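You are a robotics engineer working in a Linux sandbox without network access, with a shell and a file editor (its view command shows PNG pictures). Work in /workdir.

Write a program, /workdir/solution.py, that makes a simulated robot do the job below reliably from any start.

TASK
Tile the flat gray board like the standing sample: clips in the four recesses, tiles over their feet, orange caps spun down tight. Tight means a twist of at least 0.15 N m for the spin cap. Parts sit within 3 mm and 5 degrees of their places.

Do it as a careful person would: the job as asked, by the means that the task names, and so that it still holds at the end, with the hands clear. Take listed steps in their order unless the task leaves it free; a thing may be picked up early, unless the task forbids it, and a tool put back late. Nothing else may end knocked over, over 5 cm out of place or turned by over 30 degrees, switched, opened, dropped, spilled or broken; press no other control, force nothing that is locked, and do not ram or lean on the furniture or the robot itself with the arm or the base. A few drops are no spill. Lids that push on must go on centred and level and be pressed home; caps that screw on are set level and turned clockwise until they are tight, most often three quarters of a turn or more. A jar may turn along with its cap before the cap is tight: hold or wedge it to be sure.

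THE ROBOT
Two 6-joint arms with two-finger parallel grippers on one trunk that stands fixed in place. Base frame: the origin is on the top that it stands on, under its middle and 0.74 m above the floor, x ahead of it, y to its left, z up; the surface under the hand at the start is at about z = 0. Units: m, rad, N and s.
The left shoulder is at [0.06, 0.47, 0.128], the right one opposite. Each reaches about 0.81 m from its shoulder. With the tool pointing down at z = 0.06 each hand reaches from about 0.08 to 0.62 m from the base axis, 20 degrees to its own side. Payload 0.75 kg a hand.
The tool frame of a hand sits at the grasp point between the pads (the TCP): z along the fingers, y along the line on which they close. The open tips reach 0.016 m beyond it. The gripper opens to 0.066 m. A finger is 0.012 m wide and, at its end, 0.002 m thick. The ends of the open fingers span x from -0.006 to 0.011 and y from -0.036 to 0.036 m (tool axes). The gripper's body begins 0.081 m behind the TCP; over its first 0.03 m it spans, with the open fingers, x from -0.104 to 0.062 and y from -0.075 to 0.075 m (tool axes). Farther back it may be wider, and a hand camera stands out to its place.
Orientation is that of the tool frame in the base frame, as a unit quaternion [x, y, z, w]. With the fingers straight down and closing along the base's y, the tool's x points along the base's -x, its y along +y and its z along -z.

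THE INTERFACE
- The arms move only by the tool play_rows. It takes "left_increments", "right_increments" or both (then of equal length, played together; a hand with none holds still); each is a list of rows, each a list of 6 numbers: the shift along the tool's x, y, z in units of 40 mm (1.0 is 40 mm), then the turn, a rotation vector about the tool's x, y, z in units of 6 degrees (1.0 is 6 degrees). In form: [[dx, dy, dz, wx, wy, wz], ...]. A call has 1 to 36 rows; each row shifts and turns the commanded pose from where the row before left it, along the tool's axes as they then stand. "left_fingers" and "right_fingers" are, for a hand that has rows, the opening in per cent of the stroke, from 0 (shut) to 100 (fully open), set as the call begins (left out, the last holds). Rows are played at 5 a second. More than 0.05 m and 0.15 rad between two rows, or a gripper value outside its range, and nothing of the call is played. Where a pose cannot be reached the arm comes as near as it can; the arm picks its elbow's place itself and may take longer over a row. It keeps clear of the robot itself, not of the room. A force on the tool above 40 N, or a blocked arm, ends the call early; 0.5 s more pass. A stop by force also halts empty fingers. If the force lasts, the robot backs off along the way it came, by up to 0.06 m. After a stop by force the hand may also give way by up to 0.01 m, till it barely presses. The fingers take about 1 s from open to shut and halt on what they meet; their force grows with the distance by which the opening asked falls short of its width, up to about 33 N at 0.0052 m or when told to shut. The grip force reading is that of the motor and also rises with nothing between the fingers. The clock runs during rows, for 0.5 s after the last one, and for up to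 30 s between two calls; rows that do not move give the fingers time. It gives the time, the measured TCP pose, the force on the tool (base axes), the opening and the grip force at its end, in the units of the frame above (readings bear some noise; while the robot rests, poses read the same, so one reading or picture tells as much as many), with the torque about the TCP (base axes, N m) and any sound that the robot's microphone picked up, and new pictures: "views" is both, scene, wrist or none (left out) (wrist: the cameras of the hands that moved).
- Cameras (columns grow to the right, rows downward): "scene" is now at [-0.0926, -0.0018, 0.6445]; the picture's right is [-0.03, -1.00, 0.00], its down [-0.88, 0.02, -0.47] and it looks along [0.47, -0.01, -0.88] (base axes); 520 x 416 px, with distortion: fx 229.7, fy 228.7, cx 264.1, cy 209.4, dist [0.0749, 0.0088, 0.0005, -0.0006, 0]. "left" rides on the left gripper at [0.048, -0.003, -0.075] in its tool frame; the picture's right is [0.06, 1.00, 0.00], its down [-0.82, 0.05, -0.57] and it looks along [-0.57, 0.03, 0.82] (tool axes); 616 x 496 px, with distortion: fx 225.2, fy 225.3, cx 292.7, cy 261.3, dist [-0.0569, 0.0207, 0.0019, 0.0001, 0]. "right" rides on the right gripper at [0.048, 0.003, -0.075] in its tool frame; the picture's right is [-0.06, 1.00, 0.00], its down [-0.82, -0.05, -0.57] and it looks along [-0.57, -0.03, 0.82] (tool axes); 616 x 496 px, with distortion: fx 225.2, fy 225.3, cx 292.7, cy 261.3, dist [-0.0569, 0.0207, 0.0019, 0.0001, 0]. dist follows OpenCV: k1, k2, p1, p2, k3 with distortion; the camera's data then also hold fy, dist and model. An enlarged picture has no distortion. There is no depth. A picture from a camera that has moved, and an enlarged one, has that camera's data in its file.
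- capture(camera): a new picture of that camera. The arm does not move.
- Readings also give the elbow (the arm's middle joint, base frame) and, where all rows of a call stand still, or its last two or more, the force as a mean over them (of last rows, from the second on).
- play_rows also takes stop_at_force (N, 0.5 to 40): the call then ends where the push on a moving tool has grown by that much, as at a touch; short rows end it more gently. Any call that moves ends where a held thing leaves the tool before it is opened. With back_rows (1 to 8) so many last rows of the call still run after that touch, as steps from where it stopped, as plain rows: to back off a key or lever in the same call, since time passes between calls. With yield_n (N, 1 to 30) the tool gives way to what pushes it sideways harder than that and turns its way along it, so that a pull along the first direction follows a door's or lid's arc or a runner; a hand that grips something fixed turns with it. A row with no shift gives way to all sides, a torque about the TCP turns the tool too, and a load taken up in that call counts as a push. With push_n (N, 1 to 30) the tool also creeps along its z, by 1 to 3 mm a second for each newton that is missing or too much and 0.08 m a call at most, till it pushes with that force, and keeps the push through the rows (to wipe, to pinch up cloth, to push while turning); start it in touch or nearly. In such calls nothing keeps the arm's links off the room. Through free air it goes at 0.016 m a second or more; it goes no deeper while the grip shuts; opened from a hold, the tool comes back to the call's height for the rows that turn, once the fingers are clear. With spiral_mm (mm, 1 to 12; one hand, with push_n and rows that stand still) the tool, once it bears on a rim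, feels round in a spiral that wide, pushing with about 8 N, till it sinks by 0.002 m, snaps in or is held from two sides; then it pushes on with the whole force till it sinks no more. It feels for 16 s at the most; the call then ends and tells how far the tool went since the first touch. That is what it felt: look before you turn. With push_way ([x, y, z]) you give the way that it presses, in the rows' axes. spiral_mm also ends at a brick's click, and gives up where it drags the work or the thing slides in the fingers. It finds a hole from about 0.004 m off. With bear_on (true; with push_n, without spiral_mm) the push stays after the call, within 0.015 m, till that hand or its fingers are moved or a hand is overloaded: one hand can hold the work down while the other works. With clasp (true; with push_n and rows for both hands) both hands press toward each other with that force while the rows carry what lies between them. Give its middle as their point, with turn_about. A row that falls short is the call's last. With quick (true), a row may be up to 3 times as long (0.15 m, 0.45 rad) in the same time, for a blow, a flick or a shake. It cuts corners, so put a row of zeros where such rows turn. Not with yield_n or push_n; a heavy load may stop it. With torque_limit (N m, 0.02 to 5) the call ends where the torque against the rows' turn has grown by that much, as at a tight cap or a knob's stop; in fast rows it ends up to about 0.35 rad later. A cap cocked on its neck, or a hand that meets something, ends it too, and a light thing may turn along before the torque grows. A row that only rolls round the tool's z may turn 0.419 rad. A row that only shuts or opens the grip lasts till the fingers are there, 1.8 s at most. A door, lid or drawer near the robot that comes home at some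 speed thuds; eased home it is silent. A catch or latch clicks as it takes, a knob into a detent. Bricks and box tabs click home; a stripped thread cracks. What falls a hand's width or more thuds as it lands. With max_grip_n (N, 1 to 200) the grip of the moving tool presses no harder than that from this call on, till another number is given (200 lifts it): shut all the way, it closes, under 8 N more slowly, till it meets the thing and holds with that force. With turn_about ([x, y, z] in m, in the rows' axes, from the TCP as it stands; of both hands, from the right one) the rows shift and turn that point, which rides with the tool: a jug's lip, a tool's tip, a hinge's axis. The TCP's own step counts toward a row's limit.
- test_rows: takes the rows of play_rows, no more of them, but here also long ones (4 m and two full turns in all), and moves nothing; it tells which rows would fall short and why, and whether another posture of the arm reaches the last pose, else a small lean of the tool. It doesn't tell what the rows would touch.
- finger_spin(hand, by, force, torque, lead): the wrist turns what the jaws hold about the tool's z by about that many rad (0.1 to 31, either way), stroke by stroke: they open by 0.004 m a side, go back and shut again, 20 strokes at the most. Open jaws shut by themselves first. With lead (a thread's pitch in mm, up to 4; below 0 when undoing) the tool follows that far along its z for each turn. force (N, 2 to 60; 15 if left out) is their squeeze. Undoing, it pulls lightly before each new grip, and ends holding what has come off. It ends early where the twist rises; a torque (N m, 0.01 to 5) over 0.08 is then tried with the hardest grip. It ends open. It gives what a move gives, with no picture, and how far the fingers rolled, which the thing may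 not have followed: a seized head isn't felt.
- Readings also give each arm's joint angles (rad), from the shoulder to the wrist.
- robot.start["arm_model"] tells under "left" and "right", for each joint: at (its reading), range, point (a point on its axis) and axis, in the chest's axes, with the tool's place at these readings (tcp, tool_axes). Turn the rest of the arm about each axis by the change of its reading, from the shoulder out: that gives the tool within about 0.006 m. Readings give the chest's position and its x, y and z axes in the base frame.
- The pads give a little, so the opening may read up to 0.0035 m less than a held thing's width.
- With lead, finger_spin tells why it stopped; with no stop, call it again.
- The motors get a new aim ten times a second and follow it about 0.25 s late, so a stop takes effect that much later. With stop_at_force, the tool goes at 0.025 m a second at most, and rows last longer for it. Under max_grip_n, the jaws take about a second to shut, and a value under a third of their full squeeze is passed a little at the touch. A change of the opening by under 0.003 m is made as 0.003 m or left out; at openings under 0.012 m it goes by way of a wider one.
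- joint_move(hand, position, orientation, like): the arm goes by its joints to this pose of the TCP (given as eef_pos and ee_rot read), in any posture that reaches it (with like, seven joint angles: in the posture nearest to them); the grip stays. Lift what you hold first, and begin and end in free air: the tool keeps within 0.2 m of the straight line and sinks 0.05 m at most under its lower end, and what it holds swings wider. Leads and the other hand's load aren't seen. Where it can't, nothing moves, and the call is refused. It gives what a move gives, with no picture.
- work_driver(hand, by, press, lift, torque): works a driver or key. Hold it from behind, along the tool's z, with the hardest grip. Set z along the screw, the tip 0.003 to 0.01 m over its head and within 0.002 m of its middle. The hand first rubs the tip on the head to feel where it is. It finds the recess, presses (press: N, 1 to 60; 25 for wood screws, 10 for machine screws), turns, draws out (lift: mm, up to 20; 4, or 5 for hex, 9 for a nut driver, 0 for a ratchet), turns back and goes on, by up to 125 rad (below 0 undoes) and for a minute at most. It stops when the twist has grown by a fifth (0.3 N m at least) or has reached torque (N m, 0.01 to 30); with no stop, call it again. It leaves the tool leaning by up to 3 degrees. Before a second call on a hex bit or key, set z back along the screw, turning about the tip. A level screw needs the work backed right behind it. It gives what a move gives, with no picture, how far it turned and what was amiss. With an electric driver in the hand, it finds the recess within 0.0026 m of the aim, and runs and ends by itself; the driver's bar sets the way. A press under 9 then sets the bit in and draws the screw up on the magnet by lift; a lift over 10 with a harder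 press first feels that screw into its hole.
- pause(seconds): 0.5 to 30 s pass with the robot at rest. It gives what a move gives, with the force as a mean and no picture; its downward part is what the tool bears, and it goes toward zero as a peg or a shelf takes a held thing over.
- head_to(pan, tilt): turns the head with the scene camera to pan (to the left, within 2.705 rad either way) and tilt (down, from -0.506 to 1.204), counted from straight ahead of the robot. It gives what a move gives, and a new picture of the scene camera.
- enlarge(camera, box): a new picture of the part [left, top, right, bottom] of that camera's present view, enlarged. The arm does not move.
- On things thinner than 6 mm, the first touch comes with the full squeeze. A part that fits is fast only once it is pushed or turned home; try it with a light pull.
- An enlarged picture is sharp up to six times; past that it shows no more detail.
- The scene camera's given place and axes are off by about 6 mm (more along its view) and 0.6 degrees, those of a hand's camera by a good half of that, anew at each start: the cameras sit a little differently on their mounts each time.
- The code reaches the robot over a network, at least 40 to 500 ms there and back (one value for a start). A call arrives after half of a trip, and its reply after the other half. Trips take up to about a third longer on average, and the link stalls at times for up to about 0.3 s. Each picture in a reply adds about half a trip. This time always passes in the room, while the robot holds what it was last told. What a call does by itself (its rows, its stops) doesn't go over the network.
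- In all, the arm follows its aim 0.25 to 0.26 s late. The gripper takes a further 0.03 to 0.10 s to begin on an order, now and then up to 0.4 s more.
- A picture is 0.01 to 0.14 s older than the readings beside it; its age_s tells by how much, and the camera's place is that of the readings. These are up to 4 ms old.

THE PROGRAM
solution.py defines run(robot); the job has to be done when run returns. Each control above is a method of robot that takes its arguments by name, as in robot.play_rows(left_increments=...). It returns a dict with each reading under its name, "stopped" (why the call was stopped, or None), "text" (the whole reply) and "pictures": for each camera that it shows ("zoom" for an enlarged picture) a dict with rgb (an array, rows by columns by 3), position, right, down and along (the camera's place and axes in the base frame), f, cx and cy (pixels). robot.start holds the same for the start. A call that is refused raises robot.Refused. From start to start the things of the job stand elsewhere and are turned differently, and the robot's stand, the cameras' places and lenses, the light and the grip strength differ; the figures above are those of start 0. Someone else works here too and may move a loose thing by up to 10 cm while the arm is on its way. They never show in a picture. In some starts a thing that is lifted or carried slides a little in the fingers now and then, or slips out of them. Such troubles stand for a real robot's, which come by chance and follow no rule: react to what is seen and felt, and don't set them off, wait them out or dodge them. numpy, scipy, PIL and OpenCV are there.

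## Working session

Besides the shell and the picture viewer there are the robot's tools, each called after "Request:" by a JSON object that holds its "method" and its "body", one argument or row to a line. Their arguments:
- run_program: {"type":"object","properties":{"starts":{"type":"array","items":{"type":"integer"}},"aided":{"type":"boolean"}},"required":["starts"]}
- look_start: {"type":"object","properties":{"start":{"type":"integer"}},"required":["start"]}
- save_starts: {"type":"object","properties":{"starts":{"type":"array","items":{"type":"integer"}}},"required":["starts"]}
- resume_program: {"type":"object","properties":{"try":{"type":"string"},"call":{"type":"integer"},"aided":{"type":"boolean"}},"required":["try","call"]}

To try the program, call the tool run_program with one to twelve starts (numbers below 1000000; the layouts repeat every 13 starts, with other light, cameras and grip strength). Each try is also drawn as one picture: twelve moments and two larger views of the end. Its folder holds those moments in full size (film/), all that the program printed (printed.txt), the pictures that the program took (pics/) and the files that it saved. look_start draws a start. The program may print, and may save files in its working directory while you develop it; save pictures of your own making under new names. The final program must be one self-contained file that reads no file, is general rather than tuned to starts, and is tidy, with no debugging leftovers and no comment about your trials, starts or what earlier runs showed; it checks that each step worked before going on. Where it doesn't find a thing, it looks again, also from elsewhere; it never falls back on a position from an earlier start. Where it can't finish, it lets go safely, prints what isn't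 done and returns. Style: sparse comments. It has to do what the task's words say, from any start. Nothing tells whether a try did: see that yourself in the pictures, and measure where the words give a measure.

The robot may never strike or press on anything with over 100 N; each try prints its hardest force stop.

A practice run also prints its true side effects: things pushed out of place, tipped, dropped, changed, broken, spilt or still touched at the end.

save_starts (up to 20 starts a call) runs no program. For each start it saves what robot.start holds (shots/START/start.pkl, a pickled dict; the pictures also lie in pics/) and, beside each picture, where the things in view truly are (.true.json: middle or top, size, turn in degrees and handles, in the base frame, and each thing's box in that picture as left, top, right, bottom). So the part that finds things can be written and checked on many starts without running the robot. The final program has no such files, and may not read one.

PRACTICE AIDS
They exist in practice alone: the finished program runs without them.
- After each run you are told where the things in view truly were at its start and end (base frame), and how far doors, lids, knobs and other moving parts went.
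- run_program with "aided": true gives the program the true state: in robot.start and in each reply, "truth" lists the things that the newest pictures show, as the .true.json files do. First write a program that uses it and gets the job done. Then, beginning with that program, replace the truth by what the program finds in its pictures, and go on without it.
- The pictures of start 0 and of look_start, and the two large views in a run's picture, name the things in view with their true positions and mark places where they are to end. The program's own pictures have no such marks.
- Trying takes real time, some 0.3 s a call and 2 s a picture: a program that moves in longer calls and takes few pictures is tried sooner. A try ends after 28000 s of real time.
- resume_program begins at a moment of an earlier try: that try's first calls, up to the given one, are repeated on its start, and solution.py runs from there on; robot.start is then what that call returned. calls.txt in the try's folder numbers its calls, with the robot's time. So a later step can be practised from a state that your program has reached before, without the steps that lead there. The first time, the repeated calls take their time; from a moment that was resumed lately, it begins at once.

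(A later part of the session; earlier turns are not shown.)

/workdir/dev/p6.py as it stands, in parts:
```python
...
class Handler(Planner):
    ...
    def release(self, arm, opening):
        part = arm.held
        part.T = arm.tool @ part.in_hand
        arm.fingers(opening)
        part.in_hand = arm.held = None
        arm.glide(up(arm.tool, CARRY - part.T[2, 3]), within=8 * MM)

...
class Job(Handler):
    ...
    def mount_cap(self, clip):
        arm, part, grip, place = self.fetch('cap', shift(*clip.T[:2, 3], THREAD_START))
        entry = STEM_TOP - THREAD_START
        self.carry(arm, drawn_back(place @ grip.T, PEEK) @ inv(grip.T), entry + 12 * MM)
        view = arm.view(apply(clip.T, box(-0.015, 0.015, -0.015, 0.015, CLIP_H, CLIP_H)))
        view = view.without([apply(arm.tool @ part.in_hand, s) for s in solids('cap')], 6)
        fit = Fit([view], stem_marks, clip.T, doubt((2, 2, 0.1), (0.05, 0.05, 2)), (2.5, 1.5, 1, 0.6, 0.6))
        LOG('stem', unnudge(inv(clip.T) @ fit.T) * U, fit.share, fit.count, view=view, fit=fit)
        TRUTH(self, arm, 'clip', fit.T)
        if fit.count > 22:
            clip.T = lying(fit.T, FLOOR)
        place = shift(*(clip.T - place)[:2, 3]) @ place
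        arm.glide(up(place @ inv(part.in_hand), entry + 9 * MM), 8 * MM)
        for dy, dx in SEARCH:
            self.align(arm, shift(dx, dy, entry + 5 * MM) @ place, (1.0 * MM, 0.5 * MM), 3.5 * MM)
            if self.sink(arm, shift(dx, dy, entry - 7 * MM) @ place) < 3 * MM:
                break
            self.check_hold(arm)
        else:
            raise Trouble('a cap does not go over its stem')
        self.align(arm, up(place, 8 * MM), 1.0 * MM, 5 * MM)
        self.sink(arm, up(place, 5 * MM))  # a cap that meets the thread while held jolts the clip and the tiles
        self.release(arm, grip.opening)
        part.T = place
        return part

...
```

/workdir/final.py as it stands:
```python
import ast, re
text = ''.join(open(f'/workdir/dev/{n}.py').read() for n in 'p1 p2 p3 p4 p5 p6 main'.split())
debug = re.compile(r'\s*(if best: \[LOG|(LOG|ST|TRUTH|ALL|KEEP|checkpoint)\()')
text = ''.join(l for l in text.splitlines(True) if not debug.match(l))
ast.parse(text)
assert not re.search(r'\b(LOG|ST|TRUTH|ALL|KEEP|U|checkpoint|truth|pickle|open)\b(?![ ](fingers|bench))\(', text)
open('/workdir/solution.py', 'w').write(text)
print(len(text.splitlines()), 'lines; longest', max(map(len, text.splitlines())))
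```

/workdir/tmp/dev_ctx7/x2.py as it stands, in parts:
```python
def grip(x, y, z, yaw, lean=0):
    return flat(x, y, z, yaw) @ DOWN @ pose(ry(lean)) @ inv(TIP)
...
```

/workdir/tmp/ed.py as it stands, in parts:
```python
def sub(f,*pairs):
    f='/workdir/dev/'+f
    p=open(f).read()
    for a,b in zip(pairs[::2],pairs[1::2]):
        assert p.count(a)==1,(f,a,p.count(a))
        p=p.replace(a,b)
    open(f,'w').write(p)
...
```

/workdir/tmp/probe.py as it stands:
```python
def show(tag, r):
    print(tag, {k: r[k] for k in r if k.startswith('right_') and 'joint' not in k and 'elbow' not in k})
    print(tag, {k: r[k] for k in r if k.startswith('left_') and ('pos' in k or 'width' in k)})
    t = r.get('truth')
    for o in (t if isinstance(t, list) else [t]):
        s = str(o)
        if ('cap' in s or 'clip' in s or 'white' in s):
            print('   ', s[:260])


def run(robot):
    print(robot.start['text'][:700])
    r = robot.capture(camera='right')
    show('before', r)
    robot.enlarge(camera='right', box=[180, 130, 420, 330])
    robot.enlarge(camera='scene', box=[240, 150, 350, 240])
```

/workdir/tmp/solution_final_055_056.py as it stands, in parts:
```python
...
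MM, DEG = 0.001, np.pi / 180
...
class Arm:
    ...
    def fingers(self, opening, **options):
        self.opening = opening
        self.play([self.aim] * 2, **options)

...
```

```bash
cd /workdir && cat > solution.py <<'EOF'
def run(robot):
    print(robot.start['text'][:700].split('right_eef_pos')[-1][:230])
    for o in robot.capture(camera='right').get('truth'):
        if o['name'] == 'spin cap' and o['centre'][0] > 0.3 and -0.22 < o['centre'][1] < -0.1:
            print(o)
    robot.enlarge(camera='scene', box=[250, 150, 340, 222])
EOF
```

```text
(no output)
```

Request:
{"method": "resume_program", "body": {
  "try": "056_start712345",
  "call": 621,
  "aided": true
}}

```text
start 712345: the program ran to its end; ended at 1054 s after 2 calls; force stops 0; side effects: none; picture: runs/058_start712345/film.png
truly, at the start (base frame, m): red half tile middle [0.254, -0.539, 0.005], turned 152.0 degrees; yellow half tile middle [0.156, -0.249, 0.005], turned -42.0 degrees; white long tile middle [0.151, 0.18, 0.005], turned -179.0 degrees; white long tile middle [0.511, 0.231, 0.005], turned -176.0 degrees; leveling clip middle [0.465, -0.056, 0.022], turned -141.0 degrees; leveling clip middle [0.52, -0.422, 0.022], turned -23.0 degrees; leveling clip middle [0.378, -0.509, 0.022], turned 113.0 degrees; leveling clip middle [0.372, -0.44, 0.022], turned 164.0 degrees; spin cap middle [0.443, -0.347, 0.013], turned 0.0 degrees; spin cap middle [0.513, -0.619, 0.013], turned 49.0 degrees; spin cap middle [0.416, -0.263, 0.013], turned -141.0 degrees; spin cap middle [0.522, -0.327, 0.013], turned 174.0 degrees; green half tile middle [0.255, -0.415, 0.005], turned 0.0 degrees; grey long tile middle [0.325, 0.21, 0.005], turned -90.0 degrees
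truly, at the end (base frame, m): red half tile middle [0.321, -0.04, 0.021], turned 91.0 degrees; yellow half tile middle [0.321, -0.16, 0.021], turned -93.0 degrees; white long tile middle [0.259, -0.099, 0.021], turned 90.0 degrees; white long tile middle [0.382, -0.101, 0.021], turned 90.0 degrees; leveling clip middle [0.288, -0.171, 0.035], turned -91.0 degrees; leveling clip middle [0.29, -0.031, 0.035], turned 90.0 degrees; leveling clip middle [0.352, -0.171, 0.035], turned -90.0 degrees; leveling clip middle [0.351, -0.029, 0.035], turned -91.0 degrees; spin cap middle [0.351, -0.029, 0.039], turned 33.0 degrees; spin cap middle [0.288, -0.171, 0.039], turned 121.0 degrees; spin cap middle [0.416, -0.263, 0.013], turned -141.0 degrees; spin cap middle [0.333, -0.198, 0.042], turned 80.0 degrees; green half tile middle [0.255, -0.415, 0.005], turned 0.0 degrees; grey long tile middle [0.325, 0.21, 0.005], turned -90.0 degrees
: [0.35, -0.1748, 0.0702]
right_ee_rot: [-0.263, 0.965, 0.008, -0.022]
right_ft_force: [-0.8, -2.1, 0.4]
right_mean force: [-1.86, -1.74, -0.37]
right_torque: [0.04, 0.01, 0.03]
right_gripper_width: 0.0496
right_grip_force: 0.0
ri
{'name': 'spin cap', 'centre': [0.334, -0.199, 0.042], 'size': [0.036, 0.036, 0.026], 'yaw': 81.0, 'tilt': 101, 'foot_top_z': [0.017, 0.067]}
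```

Request:
{"method": "resume_program", "body": {
  "try": "056_start712345",
  "call": 622,
  "aided": true
}}

```text
start 712345: the program ran to its end; ended at 1055 s after 2 calls; force stops 0; side effects: none; picture: runs/059_start712345/film.png
truly, at the start (base frame, m): red half tile middle [0.254, -0.539, 0.005], turned 152.0 degrees; yellow half tile middle [0.156, -0.249, 0.005], turned -42.0 degrees; white long tile middle [0.151, 0.18, 0.005], turned -179.0 degrees; white long tile middle [0.511, 0.231, 0.005], turned -176.0 degrees; leveling clip middle [0.465, -0.056, 0.022], turned -141.0 degrees; leveling clip middle [0.52, -0.422, 0.022], turned -23.0 degrees; leveling clip middle [0.378, -0.509, 0.022], turned 113.0 degrees; leveling clip middle [0.372, -0.44, 0.022], turned 164.0 degrees; spin cap middle [0.443, -0.347, 0.013], turned 0.0 degrees; spin cap middle [0.513, -0.619, 0.013], turned 49.0 degrees; spin cap middle [0.416, -0.263, 0.013], turned -141.0 degrees; spin cap middle [0.522, -0.327, 0.013], turned 174.0 degrees; green half tile middle [0.255, -0.415, 0.005], turned 0.0 degrees; grey long tile middle [0.325, 0.21, 0.005], turned -90.0 degrees
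truly, at the end (base frame, m): red half tile middle [0.321, -0.04, 0.021], turned 91.0 degrees; yellow half tile middle [0.321, -0.16, 0.021], turned -93.0 degrees; white long tile middle [0.259, -0.099, 0.021], turned 90.0 degrees; white long tile middle [0.382, -0.101, 0.021], turned 90.0 degrees; leveling clip middle [0.288, -0.171, 0.035], turned -91.0 degrees; leveling clip middle [0.29, -0.031, 0.035], turned 90.0 degrees; leveling clip middle [0.352, -0.171, 0.035], turned -90.0 degrees; leveling clip middle [0.351, -0.029, 0.035], turned -91.0 degrees; spin cap middle [0.351, -0.029, 0.039], turned 33.0 degrees; spin cap middle [0.288, -0.171, 0.039], turned 121.0 degrees; spin cap middle [0.416, -0.263, 0.013], turned -141.0 degrees; spin cap middle [0.333, -0.198, 0.042], turned 80.0 degrees; green half tile middle [0.255, -0.415, 0.005], turned 0.0 degrees; grey long tile middle [0.325, 0.21, 0.005], turned -90.0 degrees
: [0.3486, -0.174, 0.0985]
right_ee_rot: [-0.263, 0.965, 0.008, -0.025]
right_ft_force: [0.6, 0.2, -3.2]
right_torque: [0.1, -0.08, 0.01]
right_gripper_width: 0.0496
right_grip_force: 0.1
right_joint angles: [0.78, 0.274, 0.0, 1.6
{'name': 'spin cap', 'centre': [0.333, -0.198, 0.042], 'size': [0.036, 0.036, 0.026], 'yaw': 80.0, 'tilt': 102, 'foot_top_z': [0.016, 0.067]}
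```

```bash
cd /workdir && cp solution.py tmp/probe.py && cp tmp/solution_final_055_056.py solution.py
```

```text
(no output)
```

```bash
cd /workdir && cat > tmp/probe2.py <<'EOF'
import numpy as np
from scipy.spatial.transform import Rotation
MOVE = (0, 0, 0)
OPENINGS = [75.8]

def cap(robot, tag):
    for o in robot.capture(camera='right').get('truth'):
        if o['name'] == 'spin cap' and o['centre'][0] > 0.3 and -0.23 < o['centre'][1] < -0.1:
            print(tag, o['centre'], o['yaw'], o['tilt'])

def run(robot):
    R = Rotation.from_quat(robot.start['right_ee_rot']).as_matrix()
    if any(MOVE):
        r = robot.play_rows(right_increments=[list(R.T @ np.array(MOVE) / 40) + [0, 0, 0], [0] * 6])
        cap(robot, 'moved')
    for o in OPENINGS:
        r = robot.play_rows(right_increments=[[0] * 6] * 2, right_fingers=o)
        cap(robot, 'open %.1f' % (1000 * r['right_gripper_width']))
EOF
cp tmp/probe2.py solution.py
```

```text
(no output)
```

Request:
{"method": "resume_program", "body": {
  "try": "056_start712345",
  "call": 620,
  "aided": true
}}

```text
start 712345: the program ran to its end; ended at 1054 s after 2 calls; force stops 0; side effects: none; picture: runs/060_start712345/film.png
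truly, at the start (base frame, m): red half tile middle [0.254, -0.539, 0.005], turned 152.0 degrees; yellow half tile middle [0.156, -0.249, 0.005], turned -42.0 degrees; white long tile middle [0.151, 0.18, 0.005], turned -179.0 degrees; white long tile middle [0.511, 0.231, 0.005], turned -176.0 degrees; leveling clip middle [0.465, -0.056, 0.022], turned -141.0 degrees; leveling clip middle [0.52, -0.422, 0.022], turned -23.0 degrees; leveling clip middle [0.378, -0.509, 0.022], turned 113.0 degrees; leveling clip middle [0.372, -0.44, 0.022], turned 164.0 degrees; spin cap middle [0.443, -0.347, 0.013], turned 0.0 degrees; spin cap middle [0.513, -0.619, 0.013], turned 49.0 degrees; spin cap middle [0.416, -0.263, 0.013], turned -141.0 degrees; spin cap middle [0.522, -0.327, 0.013], turned 174.0 degrees; green half tile middle [0.255, -0.415, 0.005], turned 0.0 degrees; grey long tile middle [0.325, 0.21, 0.005], turned -90.0 degrees
truly, at the end (base frame, m): red half tile middle [0.321, -0.04, 0.021], turned 91.0 degrees; yellow half tile middle [0.321, -0.16, 0.021], turned -93.0 degrees; white long tile middle [0.259, -0.099, 0.021], turned 90.0 degrees; white long tile middle [0.382, -0.101, 0.021], turned 90.0 degrees; leveling clip middle [0.288, -0.171, 0.035], turned -91.0 degrees; leveling clip middle [0.29, -0.031, 0.035], turned 90.0 degrees; leveling clip middle [0.352, -0.171, 0.035], turned -90.0 degrees; spin cap middle [0.351, -0.029, 0.039], turned 33.0 degrees; spin cap middle [0.288, -0.171, 0.039], turned 121.0 degrees; spin cap middle [0.416, -0.263, 0.013], turned -141.0 degrees; spin cap middle [0.333, -0.198, 0.042], turned 80.0 degrees; green half tile middle [0.255, -0.415, 0.005], turned 0.0 degrees; grey long tile middle [0.325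, 0.21, 0.005], turned -90.0 degrees
open 49.6 [0.334, -0.199, 0.042] 81.0 101
```

```bash
cd /workdir && sed 's/^MOVE = .*/MOVE = (0, 0, 7)/' tmp/probe2.py > solution.py
```

```text
(no output)
```

Request:
{"method": "resume_program", "body": {
  "try": "056_start712345",
  "call": 620,
  "aided": true
}}

```text
start 712345: the program ran to its end; ended at 1055 s after 4 calls; force stops 0; side effects: none; picture: runs/061_start712345/film.png
truly, at the start (base frame, m): red half tile middle [0.254, -0.539, 0.005], turned 152.0 degrees; yellow half tile middle [0.156, -0.249, 0.005], turned -42.0 degrees; white long tile middle [0.151, 0.18, 0.005], turned -179.0 degrees; white long tile middle [0.511, 0.231, 0.005], turned -176.0 degrees; leveling clip middle [0.465, -0.056, 0.022], turned -141.0 degrees; leveling clip middle [0.52, -0.422, 0.022], turned -23.0 degrees; leveling clip middle [0.378, -0.509, 0.022], turned 113.0 degrees; leveling clip middle [0.372, -0.44, 0.022], turned 164.0 degrees; spin cap middle [0.443, -0.347, 0.013], turned 0.0 degrees; spin cap middle [0.513, -0.619, 0.013], turned 49.0 degrees; spin cap middle [0.416, -0.263, 0.013], turned -141.0 degrees; spin cap middle [0.522, -0.327, 0.013], turned 174.0 degrees; green half tile middle [0.255, -0.415, 0.005], turned 0.0 degrees; grey long tile middle [0.325, 0.21, 0.005], turned -90.0 degrees
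truly, at the end (base frame, m): red half tile middle [0.321, -0.04, 0.021], turned 91.0 degrees; yellow half tile middle [0.321, -0.16, 0.021], turned -93.0 degrees; white long tile middle [0.259, -0.099, 0.021], turned 90.0 degrees; white long tile middle [0.382, -0.101, 0.021], turned 90.0 degrees; leveling clip middle [0.288, -0.171, 0.035], turned -91.0 degrees; leveling clip middle [0.29, -0.031, 0.035], turned 90.0 degrees; leveling clip middle [0.351, -0.169, 0.035], turned -90.0 degrees; spin cap middle [0.351, -0.029, 0.039], turned 33.0 degrees; spin cap middle [0.288, -0.171, 0.039], turned 121.0 degrees; spin cap middle [0.416, -0.263, 0.013], turned -141.0 degrees; spin cap middle [0.351, -0.169, 0.051], turned -132.0 degrees; green half tile middle [0.255, -0.415, 0.005], turned 0.0 degrees; grey long tile middle [0.325, 0.21, 0.005], turned -90.0 degrees
moved [0.349, -0.171, 0.055] -123.0 2
open 49.6 [0.351, -0.169, 0.051] -132.0 0
```

```bash
cd /workdir && sed 's/^OPENINGS = .*/OPENINGS = [44, 50, 75.8]/' tmp/probe2.py > solution.py
```

```text
(no output)
```

Request:
{"method": "resume_program", "body": {
  "try": "056_start712345",
  "call": 620,
  "aided": true
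}}

```text
start 712345: the program ran to its end; ended at 1057 s after 6 calls; force stops 0; side effects: none; picture: runs/062_start712345/film.png
truly, at the start (base frame, m): red half tile middle [0.254, -0.539, 0.005], turned 152.0 degrees; yellow half tile middle [0.156, -0.249, 0.005], turned -42.0 degrees; white long tile middle [0.151, 0.18, 0.005], turned -179.0 degrees; white long tile middle [0.511, 0.231, 0.005], turned -176.0 degrees; leveling clip middle [0.465, -0.056, 0.022], turned -141.0 degrees; leveling clip middle [0.52, -0.422, 0.022], turned -23.0 degrees; leveling clip middle [0.378, -0.509, 0.022], turned 113.0 degrees; leveling clip middle [0.372, -0.44, 0.022], turned 164.0 degrees; spin cap middle [0.443, -0.347, 0.013], turned 0.0 degrees; spin cap middle [0.513, -0.619, 0.013], turned 49.0 degrees; spin cap middle [0.416, -0.263, 0.013], turned -141.0 degrees; spin cap middle [0.522, -0.327, 0.013], turned 174.0 degrees; green half tile middle [0.255, -0.415, 0.005], turned 0.0 degrees; grey long tile middle [0.325, 0.21, 0.005], turned -90.0 degrees
truly, at the end (base frame, m): red half tile middle [0.321, -0.04, 0.021], turned 91.0 degrees; yellow half tile middle [0.321, -0.16, 0.021], turned -93.0 degrees; white long tile middle [0.259, -0.099, 0.021], turned 90.0 degrees; white long tile middle [0.382, -0.101, 0.021], turned 90.0 degrees; leveling clip middle [0.288, -0.171, 0.035], turned -91.0 degrees; leveling clip middle [0.29, -0.031, 0.035], turned 90.0 degrees; leveling clip middle [0.351, -0.17, 0.035], turned -91.0 degrees; spin cap middle [0.351, -0.029, 0.039], turned 33.0 degrees; spin cap middle [0.288, -0.171, 0.039], turned 121.0 degrees; spin cap middle [0.416, -0.263, 0.013], turned -141.0 degrees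; spin cap middle [0.351, -0.17, 0.051], turned -113.0 degrees; green half tile middle [0.255, -0.415, 0.005], turned 0.0 degrees; grey long tile middle [0.325, 0.21, 0.005], turned -90.0 degrees
open 28.8 [0.351, -0.17, 0.051] -113.0 0
open 32.8 [0.351, -0.17, 0.051] -113.0 0
open 49.6 [0.351, -0.17, 0.051] -113.0 0
```

```bash
cd /workdir && cp tmp/solution_final_055_056.py solution.py
```

```text
(no output)
```

```bash
cd /workdir && sed 's/^OPENINGS = .*/OPENINGS = [48.5, 75.8]/' tmp/probe2.py > solution.py
```

```text
(no output)
```

Request:
{"method": "resume_program", "body": {
  "try": "056_start712345",
  "call": 620,
  "aided": true
}}

```text
start 712345: the program ran to its end; ended at 1055 s after 4 calls; force stops 0; side effects: none; picture: runs/063_start712345/film.png
truly, at the start (base frame, m): red half tile middle [0.254, -0.539, 0.005], turned 152.0 degrees; yellow half tile middle [0.156, -0.249, 0.005], turned -42.0 degrees; white long tile middle [0.151, 0.18, 0.005], turned -179.0 degrees; white long tile middle [0.511, 0.231, 0.005], turned -176.0 degrees; leveling clip middle [0.465, -0.056, 0.022], turned -141.0 degrees; leveling clip middle [0.52, -0.422, 0.022], turned -23.0 degrees; leveling clip middle [0.378, -0.509, 0.022], turned 113.0 degrees; leveling clip middle [0.372, -0.44, 0.022], turned 164.0 degrees; spin cap middle [0.443, -0.347, 0.013], turned 0.0 degrees; spin cap middle [0.513, -0.619, 0.013], turned 49.0 degrees; spin cap middle [0.416, -0.263, 0.013], turned -141.0 degrees; spin cap middle [0.522, -0.327, 0.013], turned 174.0 degrees; green half tile middle [0.255, -0.415, 0.005], turned 0.0 degrees; grey long tile middle [0.325, 0.21, 0.005], turned -90.0 degrees
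truly, at the end (base frame, m): red half tile middle [0.321, -0.04, 0.021], turned 91.0 degrees; yellow half tile middle [0.321, -0.16, 0.021], turned -93.0 degrees; white long tile middle [0.259, -0.099, 0.021], turned 90.0 degrees; white long tile middle [0.382, -0.101, 0.021], turned 90.0 degrees; leveling clip middle [0.289, -0.171, 0.035], turned -91.0 degrees; leveling clip middle [0.29, -0.031, 0.035], turned 90.0 degrees; leveling clip middle [0.351, -0.17, 0.035], turned -91.0 degrees; spin cap middle [0.351, -0.029, 0.039], turned 33.0 degrees; spin cap middle [0.289, -0.171, 0.039], turned 121.0 degrees; spin cap middle [0.416, -0.263, 0.013], turned -141.0 degrees; spin cap middle [0.351, -0.17, 0.051], turned -127.0 degrees; green half tile middle [0.255, -0.415, 0.005], turned 0.0 degrees; grey long tile middle [0.325, 0.21, 0.005], turned -90.0 degrees
open 31.6 [0.351, -0.17, 0.051] -127.0 0
open 49.6 [0.351, -0.17, 0.051] -127.0 0
```

```bash
cd /workdir && sed 's/^OPENINGS = .*/OPENINGS = [63, 75.8]/' tmp/probe2.py > solution.py
```

```text
(no output)
```

Request:
{"method": "resume_program", "body": {
  "try": "056_start712345",
  "call": 620,
  "aided": true
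}}

```text
start 712345: the program ran to its end; ended at 1055 s after 4 calls; force stops 0; side effects: none; picture: runs/064_start712345/film.png
truly, at the start (base frame, m): red half tile middle [0.254, -0.539, 0.005], turned 152.0 degrees; yellow half tile middle [0.156, -0.249, 0.005], turned -42.0 degrees; white long tile middle [0.151, 0.18, 0.005], turned -179.0 degrees; white long tile middle [0.511, 0.231, 0.005], turned -176.0 degrees; leveling clip middle [0.465, -0.056, 0.022], turned -141.0 degrees; leveling clip middle [0.52, -0.422, 0.022], turned -23.0 degrees; leveling clip middle [0.378, -0.509, 0.022], turned 113.0 degrees; leveling clip middle [0.372, -0.44, 0.022], turned 164.0 degrees; spin cap middle [0.443, -0.347, 0.013], turned 0.0 degrees; spin cap middle [0.513, -0.619, 0.013], turned 49.0 degrees; spin cap middle [0.416, -0.263, 0.013], turned -141.0 degrees; spin cap middle [0.522, -0.327, 0.013], turned 174.0 degrees; green half tile middle [0.255, -0.415, 0.005], turned 0.0 degrees; grey long tile middle [0.325, 0.21, 0.005], turned -90.0 degrees
truly, at the end (base frame, m): red half tile middle [0.321, -0.04, 0.021], turned 91.0 degrees; yellow half tile middle [0.321, -0.16, 0.021], turned -93.0 degrees; white long tile middle [0.259, -0.099, 0.021], turned 90.0 degrees; white long tile middle [0.382, -0.101, 0.021], turned 90.0 degrees; leveling clip middle [0.288, -0.171, 0.035], turned -91.0 degrees; leveling clip middle [0.29, -0.031, 0.035], turned 90.0 degrees; spin cap middle [0.351, -0.029, 0.039], turned 33.0 degrees; spin cap middle [0.288, -0.171, 0.039], turned 121.0 degrees; spin cap middle [0.416, -0.263, 0.013], turned -141.0 degrees; spin cap middle [0.343, -0.171, 0.059], turned -140.0 degrees;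 green half tile middle [0.255, -0.415, 0.005], turned 0.0 degrees; grey long tile middle [0.325, 0.21, 0.005], turned -90.0 degrees
open 41.6 [0.343, -0.171, 0.059] -140.0 49
open 49.6 [0.343, -0.171, 0.059] -140.0 49
```

```bash
cd /workdir && cp tmp/solution_final_055_056.py solution.py
```

```text
(no output)
```

```bash
cd /workdir/tmp && python3 - <<'EOF'
from ed import sub
sub('p6.py', """jolts the clip and the tiles
        self.release(arm, grip.opening)
""", """jolts the clip and the tiles
        arm.fingers(32 * MM)  # narrower than the flange, so that the cap cannot bounce off as it drops
        self.release(arm, grip.opening)
""")
EOF
cd /workdir && python3 final.py && python3 tmp/names.py && diff tmp/solution_final_055_056.py solution.py; cp solution.py tmp/solution_caged.py
```

```text
1846 lines; longest 130
undefined set()
self attrs undefined set()
unused ['run', 'seat_clip', 'lay_half', 'lay_long', 'cap_clip']
1622a1623
>         arm.fingers(32 * MM)  # narrower than the flange, so that the cap cannot bounce off as it drops
```

Request:
{"method": "run_program", "body": {
  "starts": [13000,26014,39028,52042,65056,78070,91084,104098,117112,130126,143140,156154]
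}}

```text
start 13000: the program ran to its end; ended at 1372 s after 734 calls; force stops 0; side effects: none; picture: runs/065_start13000/film.png
truly, at the start (base frame, m): red half tile middle [0.305, -0.379, 0.005], turned 169.0 degrees; yellow half tile middle [0.165, -0.045, 0.005], turned -63.0 degrees; white long tile middle [0.081, 0.187, 0.005], turned 62.0 degrees; white long tile middle [0.49, 0.388, 0.005], turned 90.0 degrees; leveling clip middle [0.465, -0.206, 0.022], turned -134.0 degrees; leveling clip middle [0.479, -0.043, 0.022], turned 137.0 degrees; leveling clip middle [0.486, -0.263, 0.022], turned 108.0 degrees; leveling clip middle [0.416, -0.099, 0.022], turned -52.0 degrees; spin cap middle [0.363, -0.253, 0.013], turned 38.0 degrees; spin cap middle [0.479, 0.1, 0.013], turned -147.0 degrees; spin cap middle [0.493, -0.143, 0.013], turned 138.0 degrees; spin cap middle [0.51, -0.335, 0.013], turned -76.0 degrees; green half tile middle [0.255, -0.215, 0.005], turned 0.0 degrees; grey long tile middle [0.325, 0.41, 0.005], turned -90.0 degrees
truly, at the end (base frame, m): red half tile middle [0.321, 0.16, 0.021], turned 90.0 degrees; yellow half tile middle [0.32, 0.039, 0.021], turned -90.0 degrees; white long tile middle [0.383, 0.099, 0.021], turned 89.0 degrees; white long tile middle [0.258, 0.099, 0.021], turned 90.0 degrees; leveling clip middle [0.35, 0.031, 0.035], turned -91.0 degrees; leveling clip middle [0.351, 0.17, 0.035], turned 90.0 degrees; leveling clip middle [0.289, 0.03, 0.035], turned 87.0 degrees; leveling clip middle [0.289, 0.17, 0.035], turned -94.0 degrees; spin cap middle [0.289, 0.03, 0.039], turned 107.0 degrees; spin cap middle [0.351, 0.17, 0.039], turned -36.0 degrees; spin cap middle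 [0.289, 0.17, 0.039], turned -148.0 degrees; spin cap middle [0.35, 0.031, 0.039], turned 96.0 degrees; grey long tile middle [0.325, 0.41, 0.005], turned -90.0 degrees; green half tile middle [0.255, -0.215, 0.005], turned 0.0 degrees
The caps bore twists of 0.30, 0.30, 0.32, 0.33 N m.

start 26014: the program ran to its end; ended at 1337 s after 774 calls; force stops 0; side effects: none; picture: runs/065_start26014/film.png
truly, at the start (base frame, m): red half tile middle [0.376, -0.382, 0.005], turned -105.0 degrees; yellow half tile middle [0.202, -0.225, 0.005], turned 10.0 degrees; white long tile middle [0.114, 0.221, 0.005], turned -115.0 degrees; white long tile middle [0.521, 0.301, 0.005], turned -118.0 degrees; leveling clip middle [0.373, -0.153, 0.022], turned -91.0 degrees; leveling clip middle [0.463, -0.083, 0.022], turned 103.0 degrees; leveling clip middle [0.317, -0.199, 0.022], turned 124.0 degrees; leveling clip middle [0.41, -0.199, 0.022], turned 118.0 degrees; spin cap middle [0.563, -0.229, 0.013], turned -165.0 degrees; spin cap middle [0.183, -0.034, 0.013], turned -14.0 degrees; spin cap middle [0.42, -0.262, 0.013], turned 47.0 degrees; spin cap middle [0.456, -0.481, 0.013], turned 101.0 degrees; green half tile middle [0.255, -0.315, 0.005], turned 0.0 degrees; grey long tile middle [0.325, 0.31, 0.005], turned -90.0 degrees
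truly, at the end (base frame, m): red half tile middle [0.32, 0.061, 0.021], turned 89.0 degrees; yellow half tile middle [0.319, -0.061, 0.021], turned 88.0 degrees; white long tile middle [0.382, 0.0, 0.021], turned -90.0 degrees; white long tile middle [0.258, 0.001, 0.021], turned 90.0 degrees; leveling clip middle [0.351, 0.07, 0.035], turned -93.0 degrees; leveling clip middle [0.288, -0.071, 0.035], turned -91.0 degrees; leveling clip middle [0.35, -0.069, 0.035], turned 89.0 degrees; leveling clip middle [0.289, 0.07, 0.035], turned 86.0 degrees; spin cap middle [0.289, 0.07, 0.039], turned -175.0 degrees; spin cap middle [0.351, 0.07, 0.039], turned -93.0 degrees; spin cap middle [0.288, -0.071, 0.039], turned 65.0 degrees; spin cap middle [0.35, -0.069, 0.039], turned 159.0 degrees; green half tile middle [0.255, -0.315, 0.005], turned 0.0 degrees; grey long tile middle [0.325, 0.31, 0.005], turned -90.0 degrees
Setback: a clip part is no longer in its place.
Setback: a white tile has crept out under its caps.
The caps bore twists of 0.32, 0.30, 0.30, 0.30 N m.

start 39028: the program ran to its end; ended at 1174 s after 671 calls; force stops 0; side effects: none; picture: runs/065_start39028/film.png
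truly, at the start (base frame, m): red half tile middle [0.195, -0.383, 0.005], turned 105.0 degrees; yellow half tile middle [0.247, -0.134, 0.005], turned 1.0 degrees; white long tile middle [0.079, 0.264, 0.005], turned -5.0 degrees; white long tile middle [0.485, 0.396, 0.005], turned -84.0 degrees; leveling clip middle [0.183, 0.132, 0.022], turned -47.0 degrees; leveling clip middle [0.351, -0.07, 0.022], turned 120.0 degrees; leveling clip middle [0.352, -0.124, 0.022], turned 101.0 degrees; leveling clip middle [0.641, -0.268, 0.022], turned -7.0 degrees; spin cap middle [0.453, 0.045, 0.013], turned 152.0 degrees; spin cap middle [0.111, -0.111, 0.013], turned 0.0 degrees; spin cap middle [0.593, -0.133, 0.013], turned 104.0 degrees; spin cap middle [0.476, -0.276, 0.013], turned -14.0 degrees; green half tile middle [0.255, -0.215, 0.005], turned 0.0 degrees; grey long tile middle [0.325, 0.41, 0.005], turned -90.0 degrees
truly, at the end (base frame, m): red half tile middle [0.32, 0.161, 0.021], turned -90.0 degrees; yellow half tile middle [0.32, 0.039, 0.021], turned 90.0 degrees; white long tile middle [0.257, 0.101, 0.021], turned -91.0 degrees; white long tile middle [0.383, 0.1, 0.021], turned -90.0 degrees; leveling clip middle [0.351, 0.17, 0.035], turned -93.0 degrees; leveling clip middle [0.289, 0.17, 0.035], turned 86.0 degrees; leveling clip middle [0.351, 0.03, 0.035], turned 87.0 degrees; leveling clip middle [0.29, 0.03, 0.035], turned 89.0 degrees; spin cap middle [0.351, 0.03, 0.039], turned -157.0 degrees; spin cap middle [0.351, 0.17, 0.039], turned 14.0 degrees; spin cap middle [0.289, 0.17, 0.039], turned 112.0 degrees; spin cap middle [0.29, 0.03, 0.039], turned -45.0 degrees; grey long tile middle [0.325, 0.41, 0.005], turned -90.0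 degrees; green half tile middle [0.255, -0.215, 0.005], turned 0.0 degrees
The caps bore twists of 0.30, 0.32, 0.29, 0.31 N m.

start 52042: the program ran to its end; ended at 1242 s after 738 calls; force stops 0; side effects: none; picture: runs/065_start52042/film.png
truly, at the start (base frame, m): red half tile middle [0.458, -0.479, 0.005], turned 93.0 degrees; yellow half tile middle [0.299, -0.293, 0.005], turned -18.0 degrees; white long tile middle [0.168, 0.152, 0.005], turned 91.0 degrees; white long tile middle [0.494, 0.208, 0.005], turned -114.0 degrees; leveling clip middle [0.179, -0.266, 0.022], turned 40.0 degrees; leveling clip middle [0.074, -0.293, 0.022], turned -167.0 degrees; leveling clip middle [0.329, -0.489, 0.022], turned -118.0 degrees; leveling clip middle [0.426, -0.57, 0.022], turned -86.0 degrees; spin cap middle [0.476, 0.005, 0.013], turned -16.0 degrees; spin cap middle [0.468, -0.29, 0.013], turned -28.0 degrees; spin cap middle [0.467, -0.172, 0.013], turned -179.0 degrees; spin cap middle [0.298, -0.62, 0.013], turned -140.0 degrees; green half tile middle [0.255, -0.415, 0.005], turned 0.0 degrees; grey long tile middle [0.325, 0.21, 0.005], turned -90.0 degrees
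truly, at the end (base frame, m): red half tile middle [0.32, -0.04, 0.021], turned -90.0 degrees; yellow half tile middle [0.32, -0.159, 0.021], turned 90.0 degrees; white long tile middle [0.382, -0.1, 0.021], turned 89.0 degrees; white long tile middle [0.259, -0.099, 0.021], turned -90.0 degrees; leveling clip middle [0.351, -0.03, 0.035], turned 87.0 degrees; leveling clip middle [0.289, -0.17, 0.035], turned -93.0 degrees; leveling clip middle [0.29, -0.029, 0.035], turned -91.0 degrees; leveling clip middle [0.35, -0.17, 0.035], turned 87.0 degrees; spin cap middle [0.29, -0.029, 0.039], turned -62.0 degrees; spin cap middle [0.289, -0.17, 0.039], turned 71.0 degrees; spin cap middle [0.35, -0.17, 0.039], turned 61.0 degrees; spin cap middle [0.351, -0.03, 0.039], turned -64.0 degrees; green half tile middle [0.255, -0.415, 0.005], turned 0.0 degrees; grey long tile middle [0.325, 0.21, 0.005], turned -90.0 degrees
Setback: stopped in row 5 (right hand): the held thing left the tool; the commanded pose is now the measured one.
Setback: a white tile has crept out under its caps.
The caps bore twists of 0.29, 0.30, 0.29, 0.31 N m.

start 65056: the program ran to its end; ended at 1303 s after 713 calls; force stops 0; side effects: none; picture: runs/065_start65056/film.png
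truly, at the start (base frame, m): red half tile middle [0.31, -0.385, 0.005], turned 55.0 degrees; yellow half tile middle [0.151, -0.086, 0.005], turned 20.0 degrees; white long tile middle [0.09, 0.239, 0.005], turned -39.0 degrees; white long tile middle [0.464, 0.471, 0.005], turned -93.0 degrees; leveling clip middle [0.37, -0.067, 0.022], turned -113.0 degrees; leveling clip middle [0.155, -0.186, 0.022], turned 56.0 degrees; leveling clip middle [0.276, -0.076, 0.022], turned -41.0 degrees; leveling clip middle [0.091, -0.325, 0.022], turned 124.0 degrees; spin cap middle [0.525, -0.337, 0.013], turned -38.0 degrees; spin cap middle [0.386, -0.267, 0.013], turned -156.0 degrees; spin cap middle [0.466, -0.02, 0.013], turned -52.0 degrees; spin cap middle [0.568, -0.176, 0.013], turned 45.0 degrees; green half tile middle [0.255, -0.215, 0.005], turned 0.0 degrees; grey long tile middle [0.325, 0.41, 0.005], turned -90.0 degrees
truly, at the end (base frame, m): red half tile middle [0.32, 0.16, 0.021], turned 90.0 degrees; yellow half tile middle [0.319, 0.038, 0.021], turned 90.0 degrees; white long tile middle [0.382, 0.1, 0.021], turned -90.0 degrees; white long tile middle [0.258, 0.1, 0.021], turned 90.0 degrees; leveling clip middle [0.289, 0.17, 0.035], turned -94.0 degrees; leveling clip middle [0.35, 0.031, 0.035], turned 90.0 degrees; leveling clip middle [0.35, 0.17, 0.035], turned -90.0 degrees; leveling clip middle [0.289, 0.03, 0.035], turned -93.0 degrees; spin cap middle [0.35, 0.031, 0.039], turned -166.0 degrees; spin cap middle [0.289, 0.03, 0.039], turned -95.0 degrees; spin cap middle [0.35, 0.17, 0.039], turned -70.0 degrees; spin cap middle [0.289, 0.17, 0.039], turned 85.0 degrees; grey long tile middle [0.325, 0.41, 0.005], turned -90.0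 degrees; green half tile middle [0.255, -0.215, 0.005], turned 0.0 degrees
The caps bore twists of 0.30, 0.29, 0.30, 0.31 N m.

start 78070: the program ran to its end; ended at 1382 s after 677 calls; force stops 0; side effects: none; picture: runs/065_start78070/film.png
truly, at the start (base frame, m): red half tile middle [0.337, -0.486, 0.005], turned 1.0 degrees; yellow half tile middle [0.16, -0.263, 0.005], turned -17.0 degrees; white long tile middle [0.108, 0.257, 0.005], turned -17.0 degrees; white long tile middle [0.528, 0.323, 0.005], turned -35.0 degrees; leveling clip middle [0.191, 0.109, 0.022], turned -177.0 degrees; leveling clip middle [0.399, -0.147, 0.022], turned -174.0 degrees; leveling clip middle [0.122, -0.058, 0.022], turned -81.0 degrees; leveling clip middle [0.331, -0.578, 0.022], turned -35.0 degrees; spin cap middle [0.356, -0.263, 0.013], turned 161.0 degrees; spin cap middle [0.531, -0.475, 0.013], turned -27.0 degrees; spin cap middle [0.513, -0.276, 0.013], turned -14.0 degrees; spin cap middle [0.555, -0.385, 0.013], turned -126.0 degrees; green half tile middle [0.205, -0.365, 0.005], turned 0.0 degrees; grey long tile middle [0.275, 0.26, 0.005], turned -90.0 degrees
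truly, at the end (base frame, m): red half tile middle [0.27, 0.011, 0.021], turned -91.0 degrees; yellow half tile middle [0.27, -0.11, 0.021], turned 88.0 degrees; white long tile middle [0.208, -0.049, 0.021], turned -91.0 degrees; white long tile middle [0.332, -0.051, 0.021], turned -90.0 degrees; leveling clip middle [0.239, -0.12, 0.035], turned -93.0 degrees; leveling clip middle [0.3, -0.12, 0.035], turned 88.0 degrees; leveling clip middle [0.301, 0.02, 0.035], turned -92.0 degrees; leveling clip middle [0.239, 0.02, 0.035], turned 88.0 degrees; spin cap middle [0.301, 0.02, 0.039], turned -129.0 degrees; spin cap middle [0.3, -0.12, 0.039], turned 29.0 degrees; spin cap middle [0.239, 0.02, 0.039], turned 117.0 degrees; spin cap middle [0.239, -0.12, 0.039], turned -90.0 degrees; green half tile middle [0.205, -0.365, 0.005], turned 0.0 degrees; grey long tile middle [0.275, 0.26, 0.005], turned -90.0 degrees
The caps bore twists of 0.32, 0.30, 0.30, 0.29 N m.

start 91084: the program ran to its end; ended at 1626 s after 1022 calls; force stops 0; side effects: none; picture: runs/065_start91084/film.png
truly, at the start (base frame, m): red half tile middle [0.25, -0.489, 0.005], turned 64.0 degrees; yellow half tile middle [0.188, -0.184, 0.005], turned 127.0 degrees; white long tile middle [0.134, 0.216, 0.005], turned -82.0 degrees; white long tile middle [0.502, 0.281, 0.005], turned 135.0 degrees; leveling clip middle [0.456, -0.036, 0.022], turned -157.0 degrees; leveling clip middle [0.525, -0.497, 0.022], turned 124.0 degrees; leveling clip middle [0.321, -0.216, 0.022], turned -25.0 degrees; leveling clip middle [0.496, -0.365, 0.022], turned -87.0 degrees; spin cap middle [0.136, 0.04, 0.013], turned 72.0 degrees; spin cap middle [0.062, -0.304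, 0.013], turned 63.0 degrees; spin cap middle [0.458, -0.102, 0.013], turned -56.0 degrees; spin cap middle [0.618, -0.271, 0.013], turned 148.0 degrees; green half tile middle [0.255, -0.315, 0.005], turned 0.0 degrees; grey long tile middle [0.325, 0.31, 0.005], turned -90.0 degrees
truly, at the end (base frame, m): red half tile middle [0.319, 0.06, 0.021], turned -91.0 degrees; yellow half tile middle [0.32, -0.06, 0.021], turned -91.0 degrees; white long tile middle [0.383, 0.0, 0.021], turned -91.0 degrees; white long tile middle [0.258, 0.0, 0.021], turned 90.0 degrees; leveling clip middle [0.289, -0.07, 0.035], turned 87.0 degrees; leveling clip middle [0.351, 0.07, 0.035], turned 89.0 degrees; leveling clip middle [0.289, 0.07, 0.035], turned 86.0 degrees; leveling clip middle [0.35, -0.071, 0.035], turned -92.0 degrees; spin cap middle [0.289, 0.07, 0.039], turned 86.0 degrees; spin cap middle [0.351, 0.07, 0.039], turned -123.0 degrees; spin cap middle [0.289, -0.07, 0.039], turned 162.0 degrees; spin cap middle [0.35, -0.071, 0.039], turned -158.0 degrees; green half tile middle [0.255, -0.315, 0.005], turned 0.0 degrees; grey long tile middle [0.325, 0.31, 0.005], turned -90.0 degrees
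Setback: a clip part is no longer in its place.
Setback: stopped in row 8 (right hand): the held thing left the tool; the commanded pose is now the measured one.
The caps bore twists of 0.30, 0.33, 0.30, 0.30 N m.

start 104098: the program ran to its end; ended at 1151 s after 688 calls; force stops 0; side effects: none; picture: runs/065_start104098/film.png
truly, at the start (base frame, m): red half tile middle [0.28, -0.43, 0.005], turned -162.0 degrees; yellow half tile middle [0.271, -0.208, 0.005], turned 59.0 degrees; white long tile middle [0.049, 0.227, 0.005], turned -47.0 degrees; white long tile middle [0.506, 0.225, 0.005], turned 7.0 degrees; leveling clip middle [0.457, 0.031, 0.022], turned -59.0 degrees; leveling clip middle [0.493, -0.442, 0.022], turned 169.0 degrees; leveling clip middle [0.54, -0.353, 0.022], turned -164.0 degrees; leveling clip middle [0.465, -0.141, 0.022], turned 35.0 degrees; spin cap middle [0.456, 0.11, 0.013], turned -51.0 degrees; spin cap middle [0.131, -0.059, 0.013], turned -137.0 degrees; spin cap middle [0.66, -0.375, 0.013], turned -176.0 degrees; spin cap middle [0.474, -0.268, 0.013], turned 95.0 degrees; green half tile middle [0.255, -0.315, 0.005], turned 0.0 degrees; grey long tile middle [0.325, 0.31, 0.005], turned -90.0 degrees
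truly, at the end (base frame, m): red half tile middle [0.32, 0.061, 0.021], turned 90.0 degrees; yellow half tile middle [0.319, -0.06, 0.021], turned 89.0 degrees; white long tile middle [0.382, 0.0, 0.021], turned -91.0 degrees; white long tile middle [0.257, 0.0, 0.021], turned 89.0 degrees; leveling clip middle [0.351, 0.071, 0.035], turned -91.0 degrees; leveling clip middle [0.35, -0.07, 0.035], turned -92.0 degrees; leveling clip middle [0.288, 0.071, 0.035], turned -91.0 degrees; leveling clip middle [0.288, -0.07, 0.035], turned 90.0 degrees; spin cap middle [0.288, 0.071, 0.039], turned 45.0 degrees; spin cap middle [0.351, 0.071, 0.039], turned -130.0 degrees; spin cap middle [0.35, -0.07, 0.039], turned -145.0 degrees; spin cap middle [0.288, -0.07, 0.039], turned 113.0 degrees; green half tile middle [0.255, -0.315, 0.005], turned 0.0 degrees; grey long tile middle [0.325, 0.31, 0.005], turned -90.0 degrees
The caps bore twists of 0.29, 0.32, 0.32, 0.31 N m.

start 117112: the program ran to its end; ended at 1148 s after 738 calls; force stops 0; side effects: none; picture: runs/065_start117112/film.png
truly, at the start (base frame, m): red half tile middle [0.412, -0.433, 0.005], turned 163.0 degrees; yellow half tile middle [0.137, -0.089, 0.005], turned 31.0 degrees; white long tile middle [0.225, 0.411, 0.005], turned 93.0 degrees; white long tile middle [0.49, 0.394, 0.005], turned -32.0 degrees; leveling clip middle [0.496, -0.208, 0.022], turned 130.0 degrees; leveling clip middle [0.376, -0.269, 0.022], turned 55.0 degrees; leveling clip middle [0.555, -0.304, 0.022], turned -20.0 degrees; leveling clip middle [0.268, -0.292, 0.022], turned -171.0 degrees; spin cap middle [0.436, -0.146, 0.013], turned 150.0 degrees; spin cap middle [0.459, 0.019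, 0.013], turned -1.0 degrees; spin cap middle [0.255, -0.075, 0.013], turned 124.0 degrees; spin cap middle [0.528, -0.112, 0.013], turned -137.0 degrees; green half tile middle [0.255, -0.215, 0.005], turned 0.0 degrees; grey long tile middle [0.325, 0.41, 0.005], turned -90.0 degrees
truly, at the end (base frame, m): red half tile middle [0.32, 0.161, 0.021], turned -90.0 degrees; yellow half tile middle [0.321, 0.039, 0.021], turned 90.0 degrees; white long tile middle [0.258, 0.099, 0.021], turned 89.0 degrees; white long tile middle [0.383, 0.1, 0.021], turned -90.0 degrees; leveling clip middle [0.351, 0.17, 0.035], turned -93.0 degrees; leveling clip middle [0.289, 0.171, 0.035], turned -92.0 degrees; leveling clip middle [0.289, 0.03, 0.035], turned 88.0 degrees; leveling clip middle [0.351, 0.03, 0.035], turned -92.0 degrees; spin cap middle [0.289, 0.03, 0.039], turned -145.0 degrees; spin cap middle [0.289, 0.171, 0.039], turned -56.0 degrees; spin cap middle [0.351, 0.17, 0.039], turned 125.0 degrees; spin cap middle [0.351, 0.03, 0.039], turned 150.0 degrees; grey long tile middle [0.325, 0.41, 0.005], turned -90.0 degrees; green half tile middle [0.255, -0.215, 0.005], turned 0.0 degrees
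The caps bore twists of 0.30, 0.31, 0.39, 0.31 N m.

start 130126: the program ran to its end; ended at 1233 s after 671 calls; force stops 0; side effects: none; picture: runs/065_start130126/film.png
truly, at the start (base frame, m): red half tile middle [0.285, -0.409, 0.005], turned 178.0 degrees; yellow half tile middle [0.195, -0.218, 0.005], turned -21.0 degrees; white long tile middle [0.129, 0.287, 0.005], turned 13.0 degrees; white long tile middle [0.443, 0.361, 0.005], turned -69.0 degrees; leveling clip middle [0.183, -0.085, 0.022], turned -45.0 degrees; leveling clip middle [0.427, -0.554, 0.022], turned 167.0 degrees; leveling clip middle [0.523, -0.419, 0.022], turned 124.0 degrees; leveling clip middle [0.451, -0.335, 0.022], turned -116.0 degrees; spin cap middle [0.454, 0.071, 0.013], turned -120.0 degrees; spin cap middle [0.355, -0.192, 0.013], turned 72.0 degrees; spin cap middle [0.451, -0.185, 0.013], turned 147.0 degrees; spin cap middle [0.453, -0.272, 0.013], turned 71.0 degrees; green half tile middle [0.255, -0.315, 0.005], turned 0.0 degrees; grey long tile middle [0.325, 0.31, 0.005], turned -90.0 degrees
truly, at the end (base frame, m): red half tile middle [0.32, 0.061, 0.021], turned 89.0 degrees; yellow half tile middle [0.32, -0.061, 0.021], turned 90.0 degrees; white long tile middle [0.258, 0.001, 0.021], turned -90.0 degrees; white long tile middle [0.382, 0.0, 0.021], turned -91.0 degrees; leveling clip middle [0.351, 0.07, 0.035], turned -93.0 degrees; leveling clip middle [0.29, 0.07, 0.035], turned -93.0 degrees; leveling clip middle [0.289, -0.07, 0.035], turned -93.0 degrees; leveling clip middle [0.35, -0.07, 0.035], turned -93.0 degrees; spin cap middle [0.351, 0.07, 0.039], turned -23.0 degrees; spin cap middle [0.29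, 0.07, 0.039], turned -86.0 degrees; spin cap middle [0.35, -0.07, 0.039], turned 157.0 degrees; spin cap middle [0.289, -0.07, 0.039], turned 85.0 degrees; green half tile middle [0.255, -0.315, 0.005], turned 0.0 degrees; grey long tile middle [0.325, 0.31, 0.005], turned -90.0 degrees
The caps bore twists of 0.30, 0.29, 0.30, 0.31 N m.

start 143140: the program ran to its end; ended at 1399 s after 765 calls; force stops 0; side effects: none; picture: runs/065_start143140/film.png
truly, at the start (base frame, m): red half tile middle [0.254, -0.539, 0.005], turned 152.0 degrees; yellow half tile middle [0.156, -0.249, 0.005], turned -42.0 degrees; white long tile middle [0.151, 0.18, 0.005], turned -179.0 degrees; white long tile middle [0.511, 0.231, 0.005], turned -176.0 degrees; leveling clip middle [0.465, -0.056, 0.022], turned -141.0 degrees; leveling clip middle [0.52, -0.422, 0.022], turned -23.0 degrees; leveling clip middle [0.378, -0.509, 0.022], turned 113.0 degrees; leveling clip middle [0.372, -0.44, 0.022], turned 164.0 degrees; spin cap middle [0.443, -0.347, 0.013], turned 0.0 degrees; spin cap middle [0.513, -0.619, 0.013], turned 49.0 degrees; spin cap middle [0.416, -0.263, 0.013], turned -141.0 degrees; spin cap middle [0.522, -0.327, 0.013], turned 174.0 degrees; grey long tile middle [0.325, 0.21, 0.005], turned -90.0 degrees; green half tile middle [0.255, -0.415, 0.005], turned 0.0 degrees
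truly, at the end (base frame, m): red half tile middle [0.319, -0.038, 0.021], turned 90.0 degrees; yellow half tile middle [0.32, -0.16, 0.021], turned -92.0 degrees; white long tile middle [0.258, -0.099, 0.021], turned 90.0 degrees; white long tile middle [0.381, -0.1, 0.021], turned 90.0 degrees; leveling clip middle [0.289, -0.171, 0.035], turned -90.0 degrees; leveling clip middle [0.288, -0.031, 0.035], turned 89.0 degrees; leveling clip middle [0.35, -0.17, 0.035], turned -92.0 degrees; leveling clip middle [0.351, -0.03, 0.035], turned -93.0 degrees; spin cap middle [0.351, -0.03, 0.039], turned 25.0 degrees; spin cap middle [0.289, -0.171, 0.039], turned 141.0 degrees; spin cap middle [0.288, -0.031, 0.039], turned -179.0 degrees; spin cap middle [0.35, -0.17, 0.039], turned -129.0 degrees; green half tile middle [0.255, -0.415, 0.005], turned 0.0 degrees; grey long tile middle [0.325, 0.21, 0.005], turned -90.0 degrees
Setback: stopped in row 6 (left hand): the held thing left the tool; the commanded pose is now the measured one.
The caps bore twists of 0.30, 0.29, 0.29, 0.31 N m.

start 156154: the program ran to its end; ended at 1192 s after 763 calls; force stops 0; side effects: none; picture: runs/065_start156154/film.png
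truly, at the start (base frame, m): red half tile middle [0.174, -0.62, 0.005], turned 171.0 degrees; yellow half tile middle [0.326, -0.278, 0.005], turned 3.0 degrees; white long tile middle [0.13, 0.2, 0.005], turned -32.0 degrees; white long tile middle [0.465, 0.224, 0.005], turned -106.0 degrees; leveling clip middle [0.54, -0.452, 0.022], turned -129.0 degrees; leveling clip middle [0.408, -0.593, 0.022], turned 37.0 degrees; leveling clip middle [0.078, -0.308, 0.022], turned 114.0 degrees; leveling clip middle [0.055, -0.244, 0.022], turned 77.0 degrees; spin cap middle [0.461, -0.208, 0.013], turned 175.0 degrees; spin cap middle [0.432, -0.508, 0.013], turned 49.0 degrees; spin cap middle [0.499, -0.339, 0.013], turned 138.0 degrees; spin cap middle [0.361, -0.522, 0.013], turned 147.0 degrees; grey long tile middle [0.325, 0.21, 0.005], turned -90.0 degrees; green half tile middle [0.255, -0.415, 0.005], turned 0.0 degrees
truly, at the end (base frame, m): red half tile middle [0.319, -0.039, 0.021], turned 90.0 degrees; yellow half tile middle [0.319, -0.159, 0.021], turned -92.0 degrees; white long tile middle [0.256, -0.099, 0.021], turned -90.0 degrees; white long tile middle [0.381, -0.1, 0.021], turned -90.0 degrees; leveling clip middle [0.288, -0.031, 0.035], turned -91.0 degrees; leveling clip middle [0.35, -0.171, 0.035], turned 89.0 degrees; leveling clip middle [0.288, -0.171, 0.035], turned 90.0 degrees; leveling clip middle [0.35, -0.031, 0.035], turned 90.0 degrees; spin cap middle [0.288, -0.031, 0.039], turned 58.0 degrees; spin cap middle [0.288, -0.171, 0.039], turned 89.0 degrees; spin cap middle [0.35, -0.171, 0.039], turned -177.0 degrees; spin cap middle [0.35, -0.031, 0.039], turned -154.0 degrees; green half tile middle [0.255, -0.415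, 0.005], turned 0.0 degrees; grey long tile middle [0.325, 0.21, 0.005], turned -90.0 degrees
Setback: a red part is no longer in its place.
Setback: a red part slipped.
The caps bore twists of 0.37, 0.32, 0.29, 0.31 N m.
```

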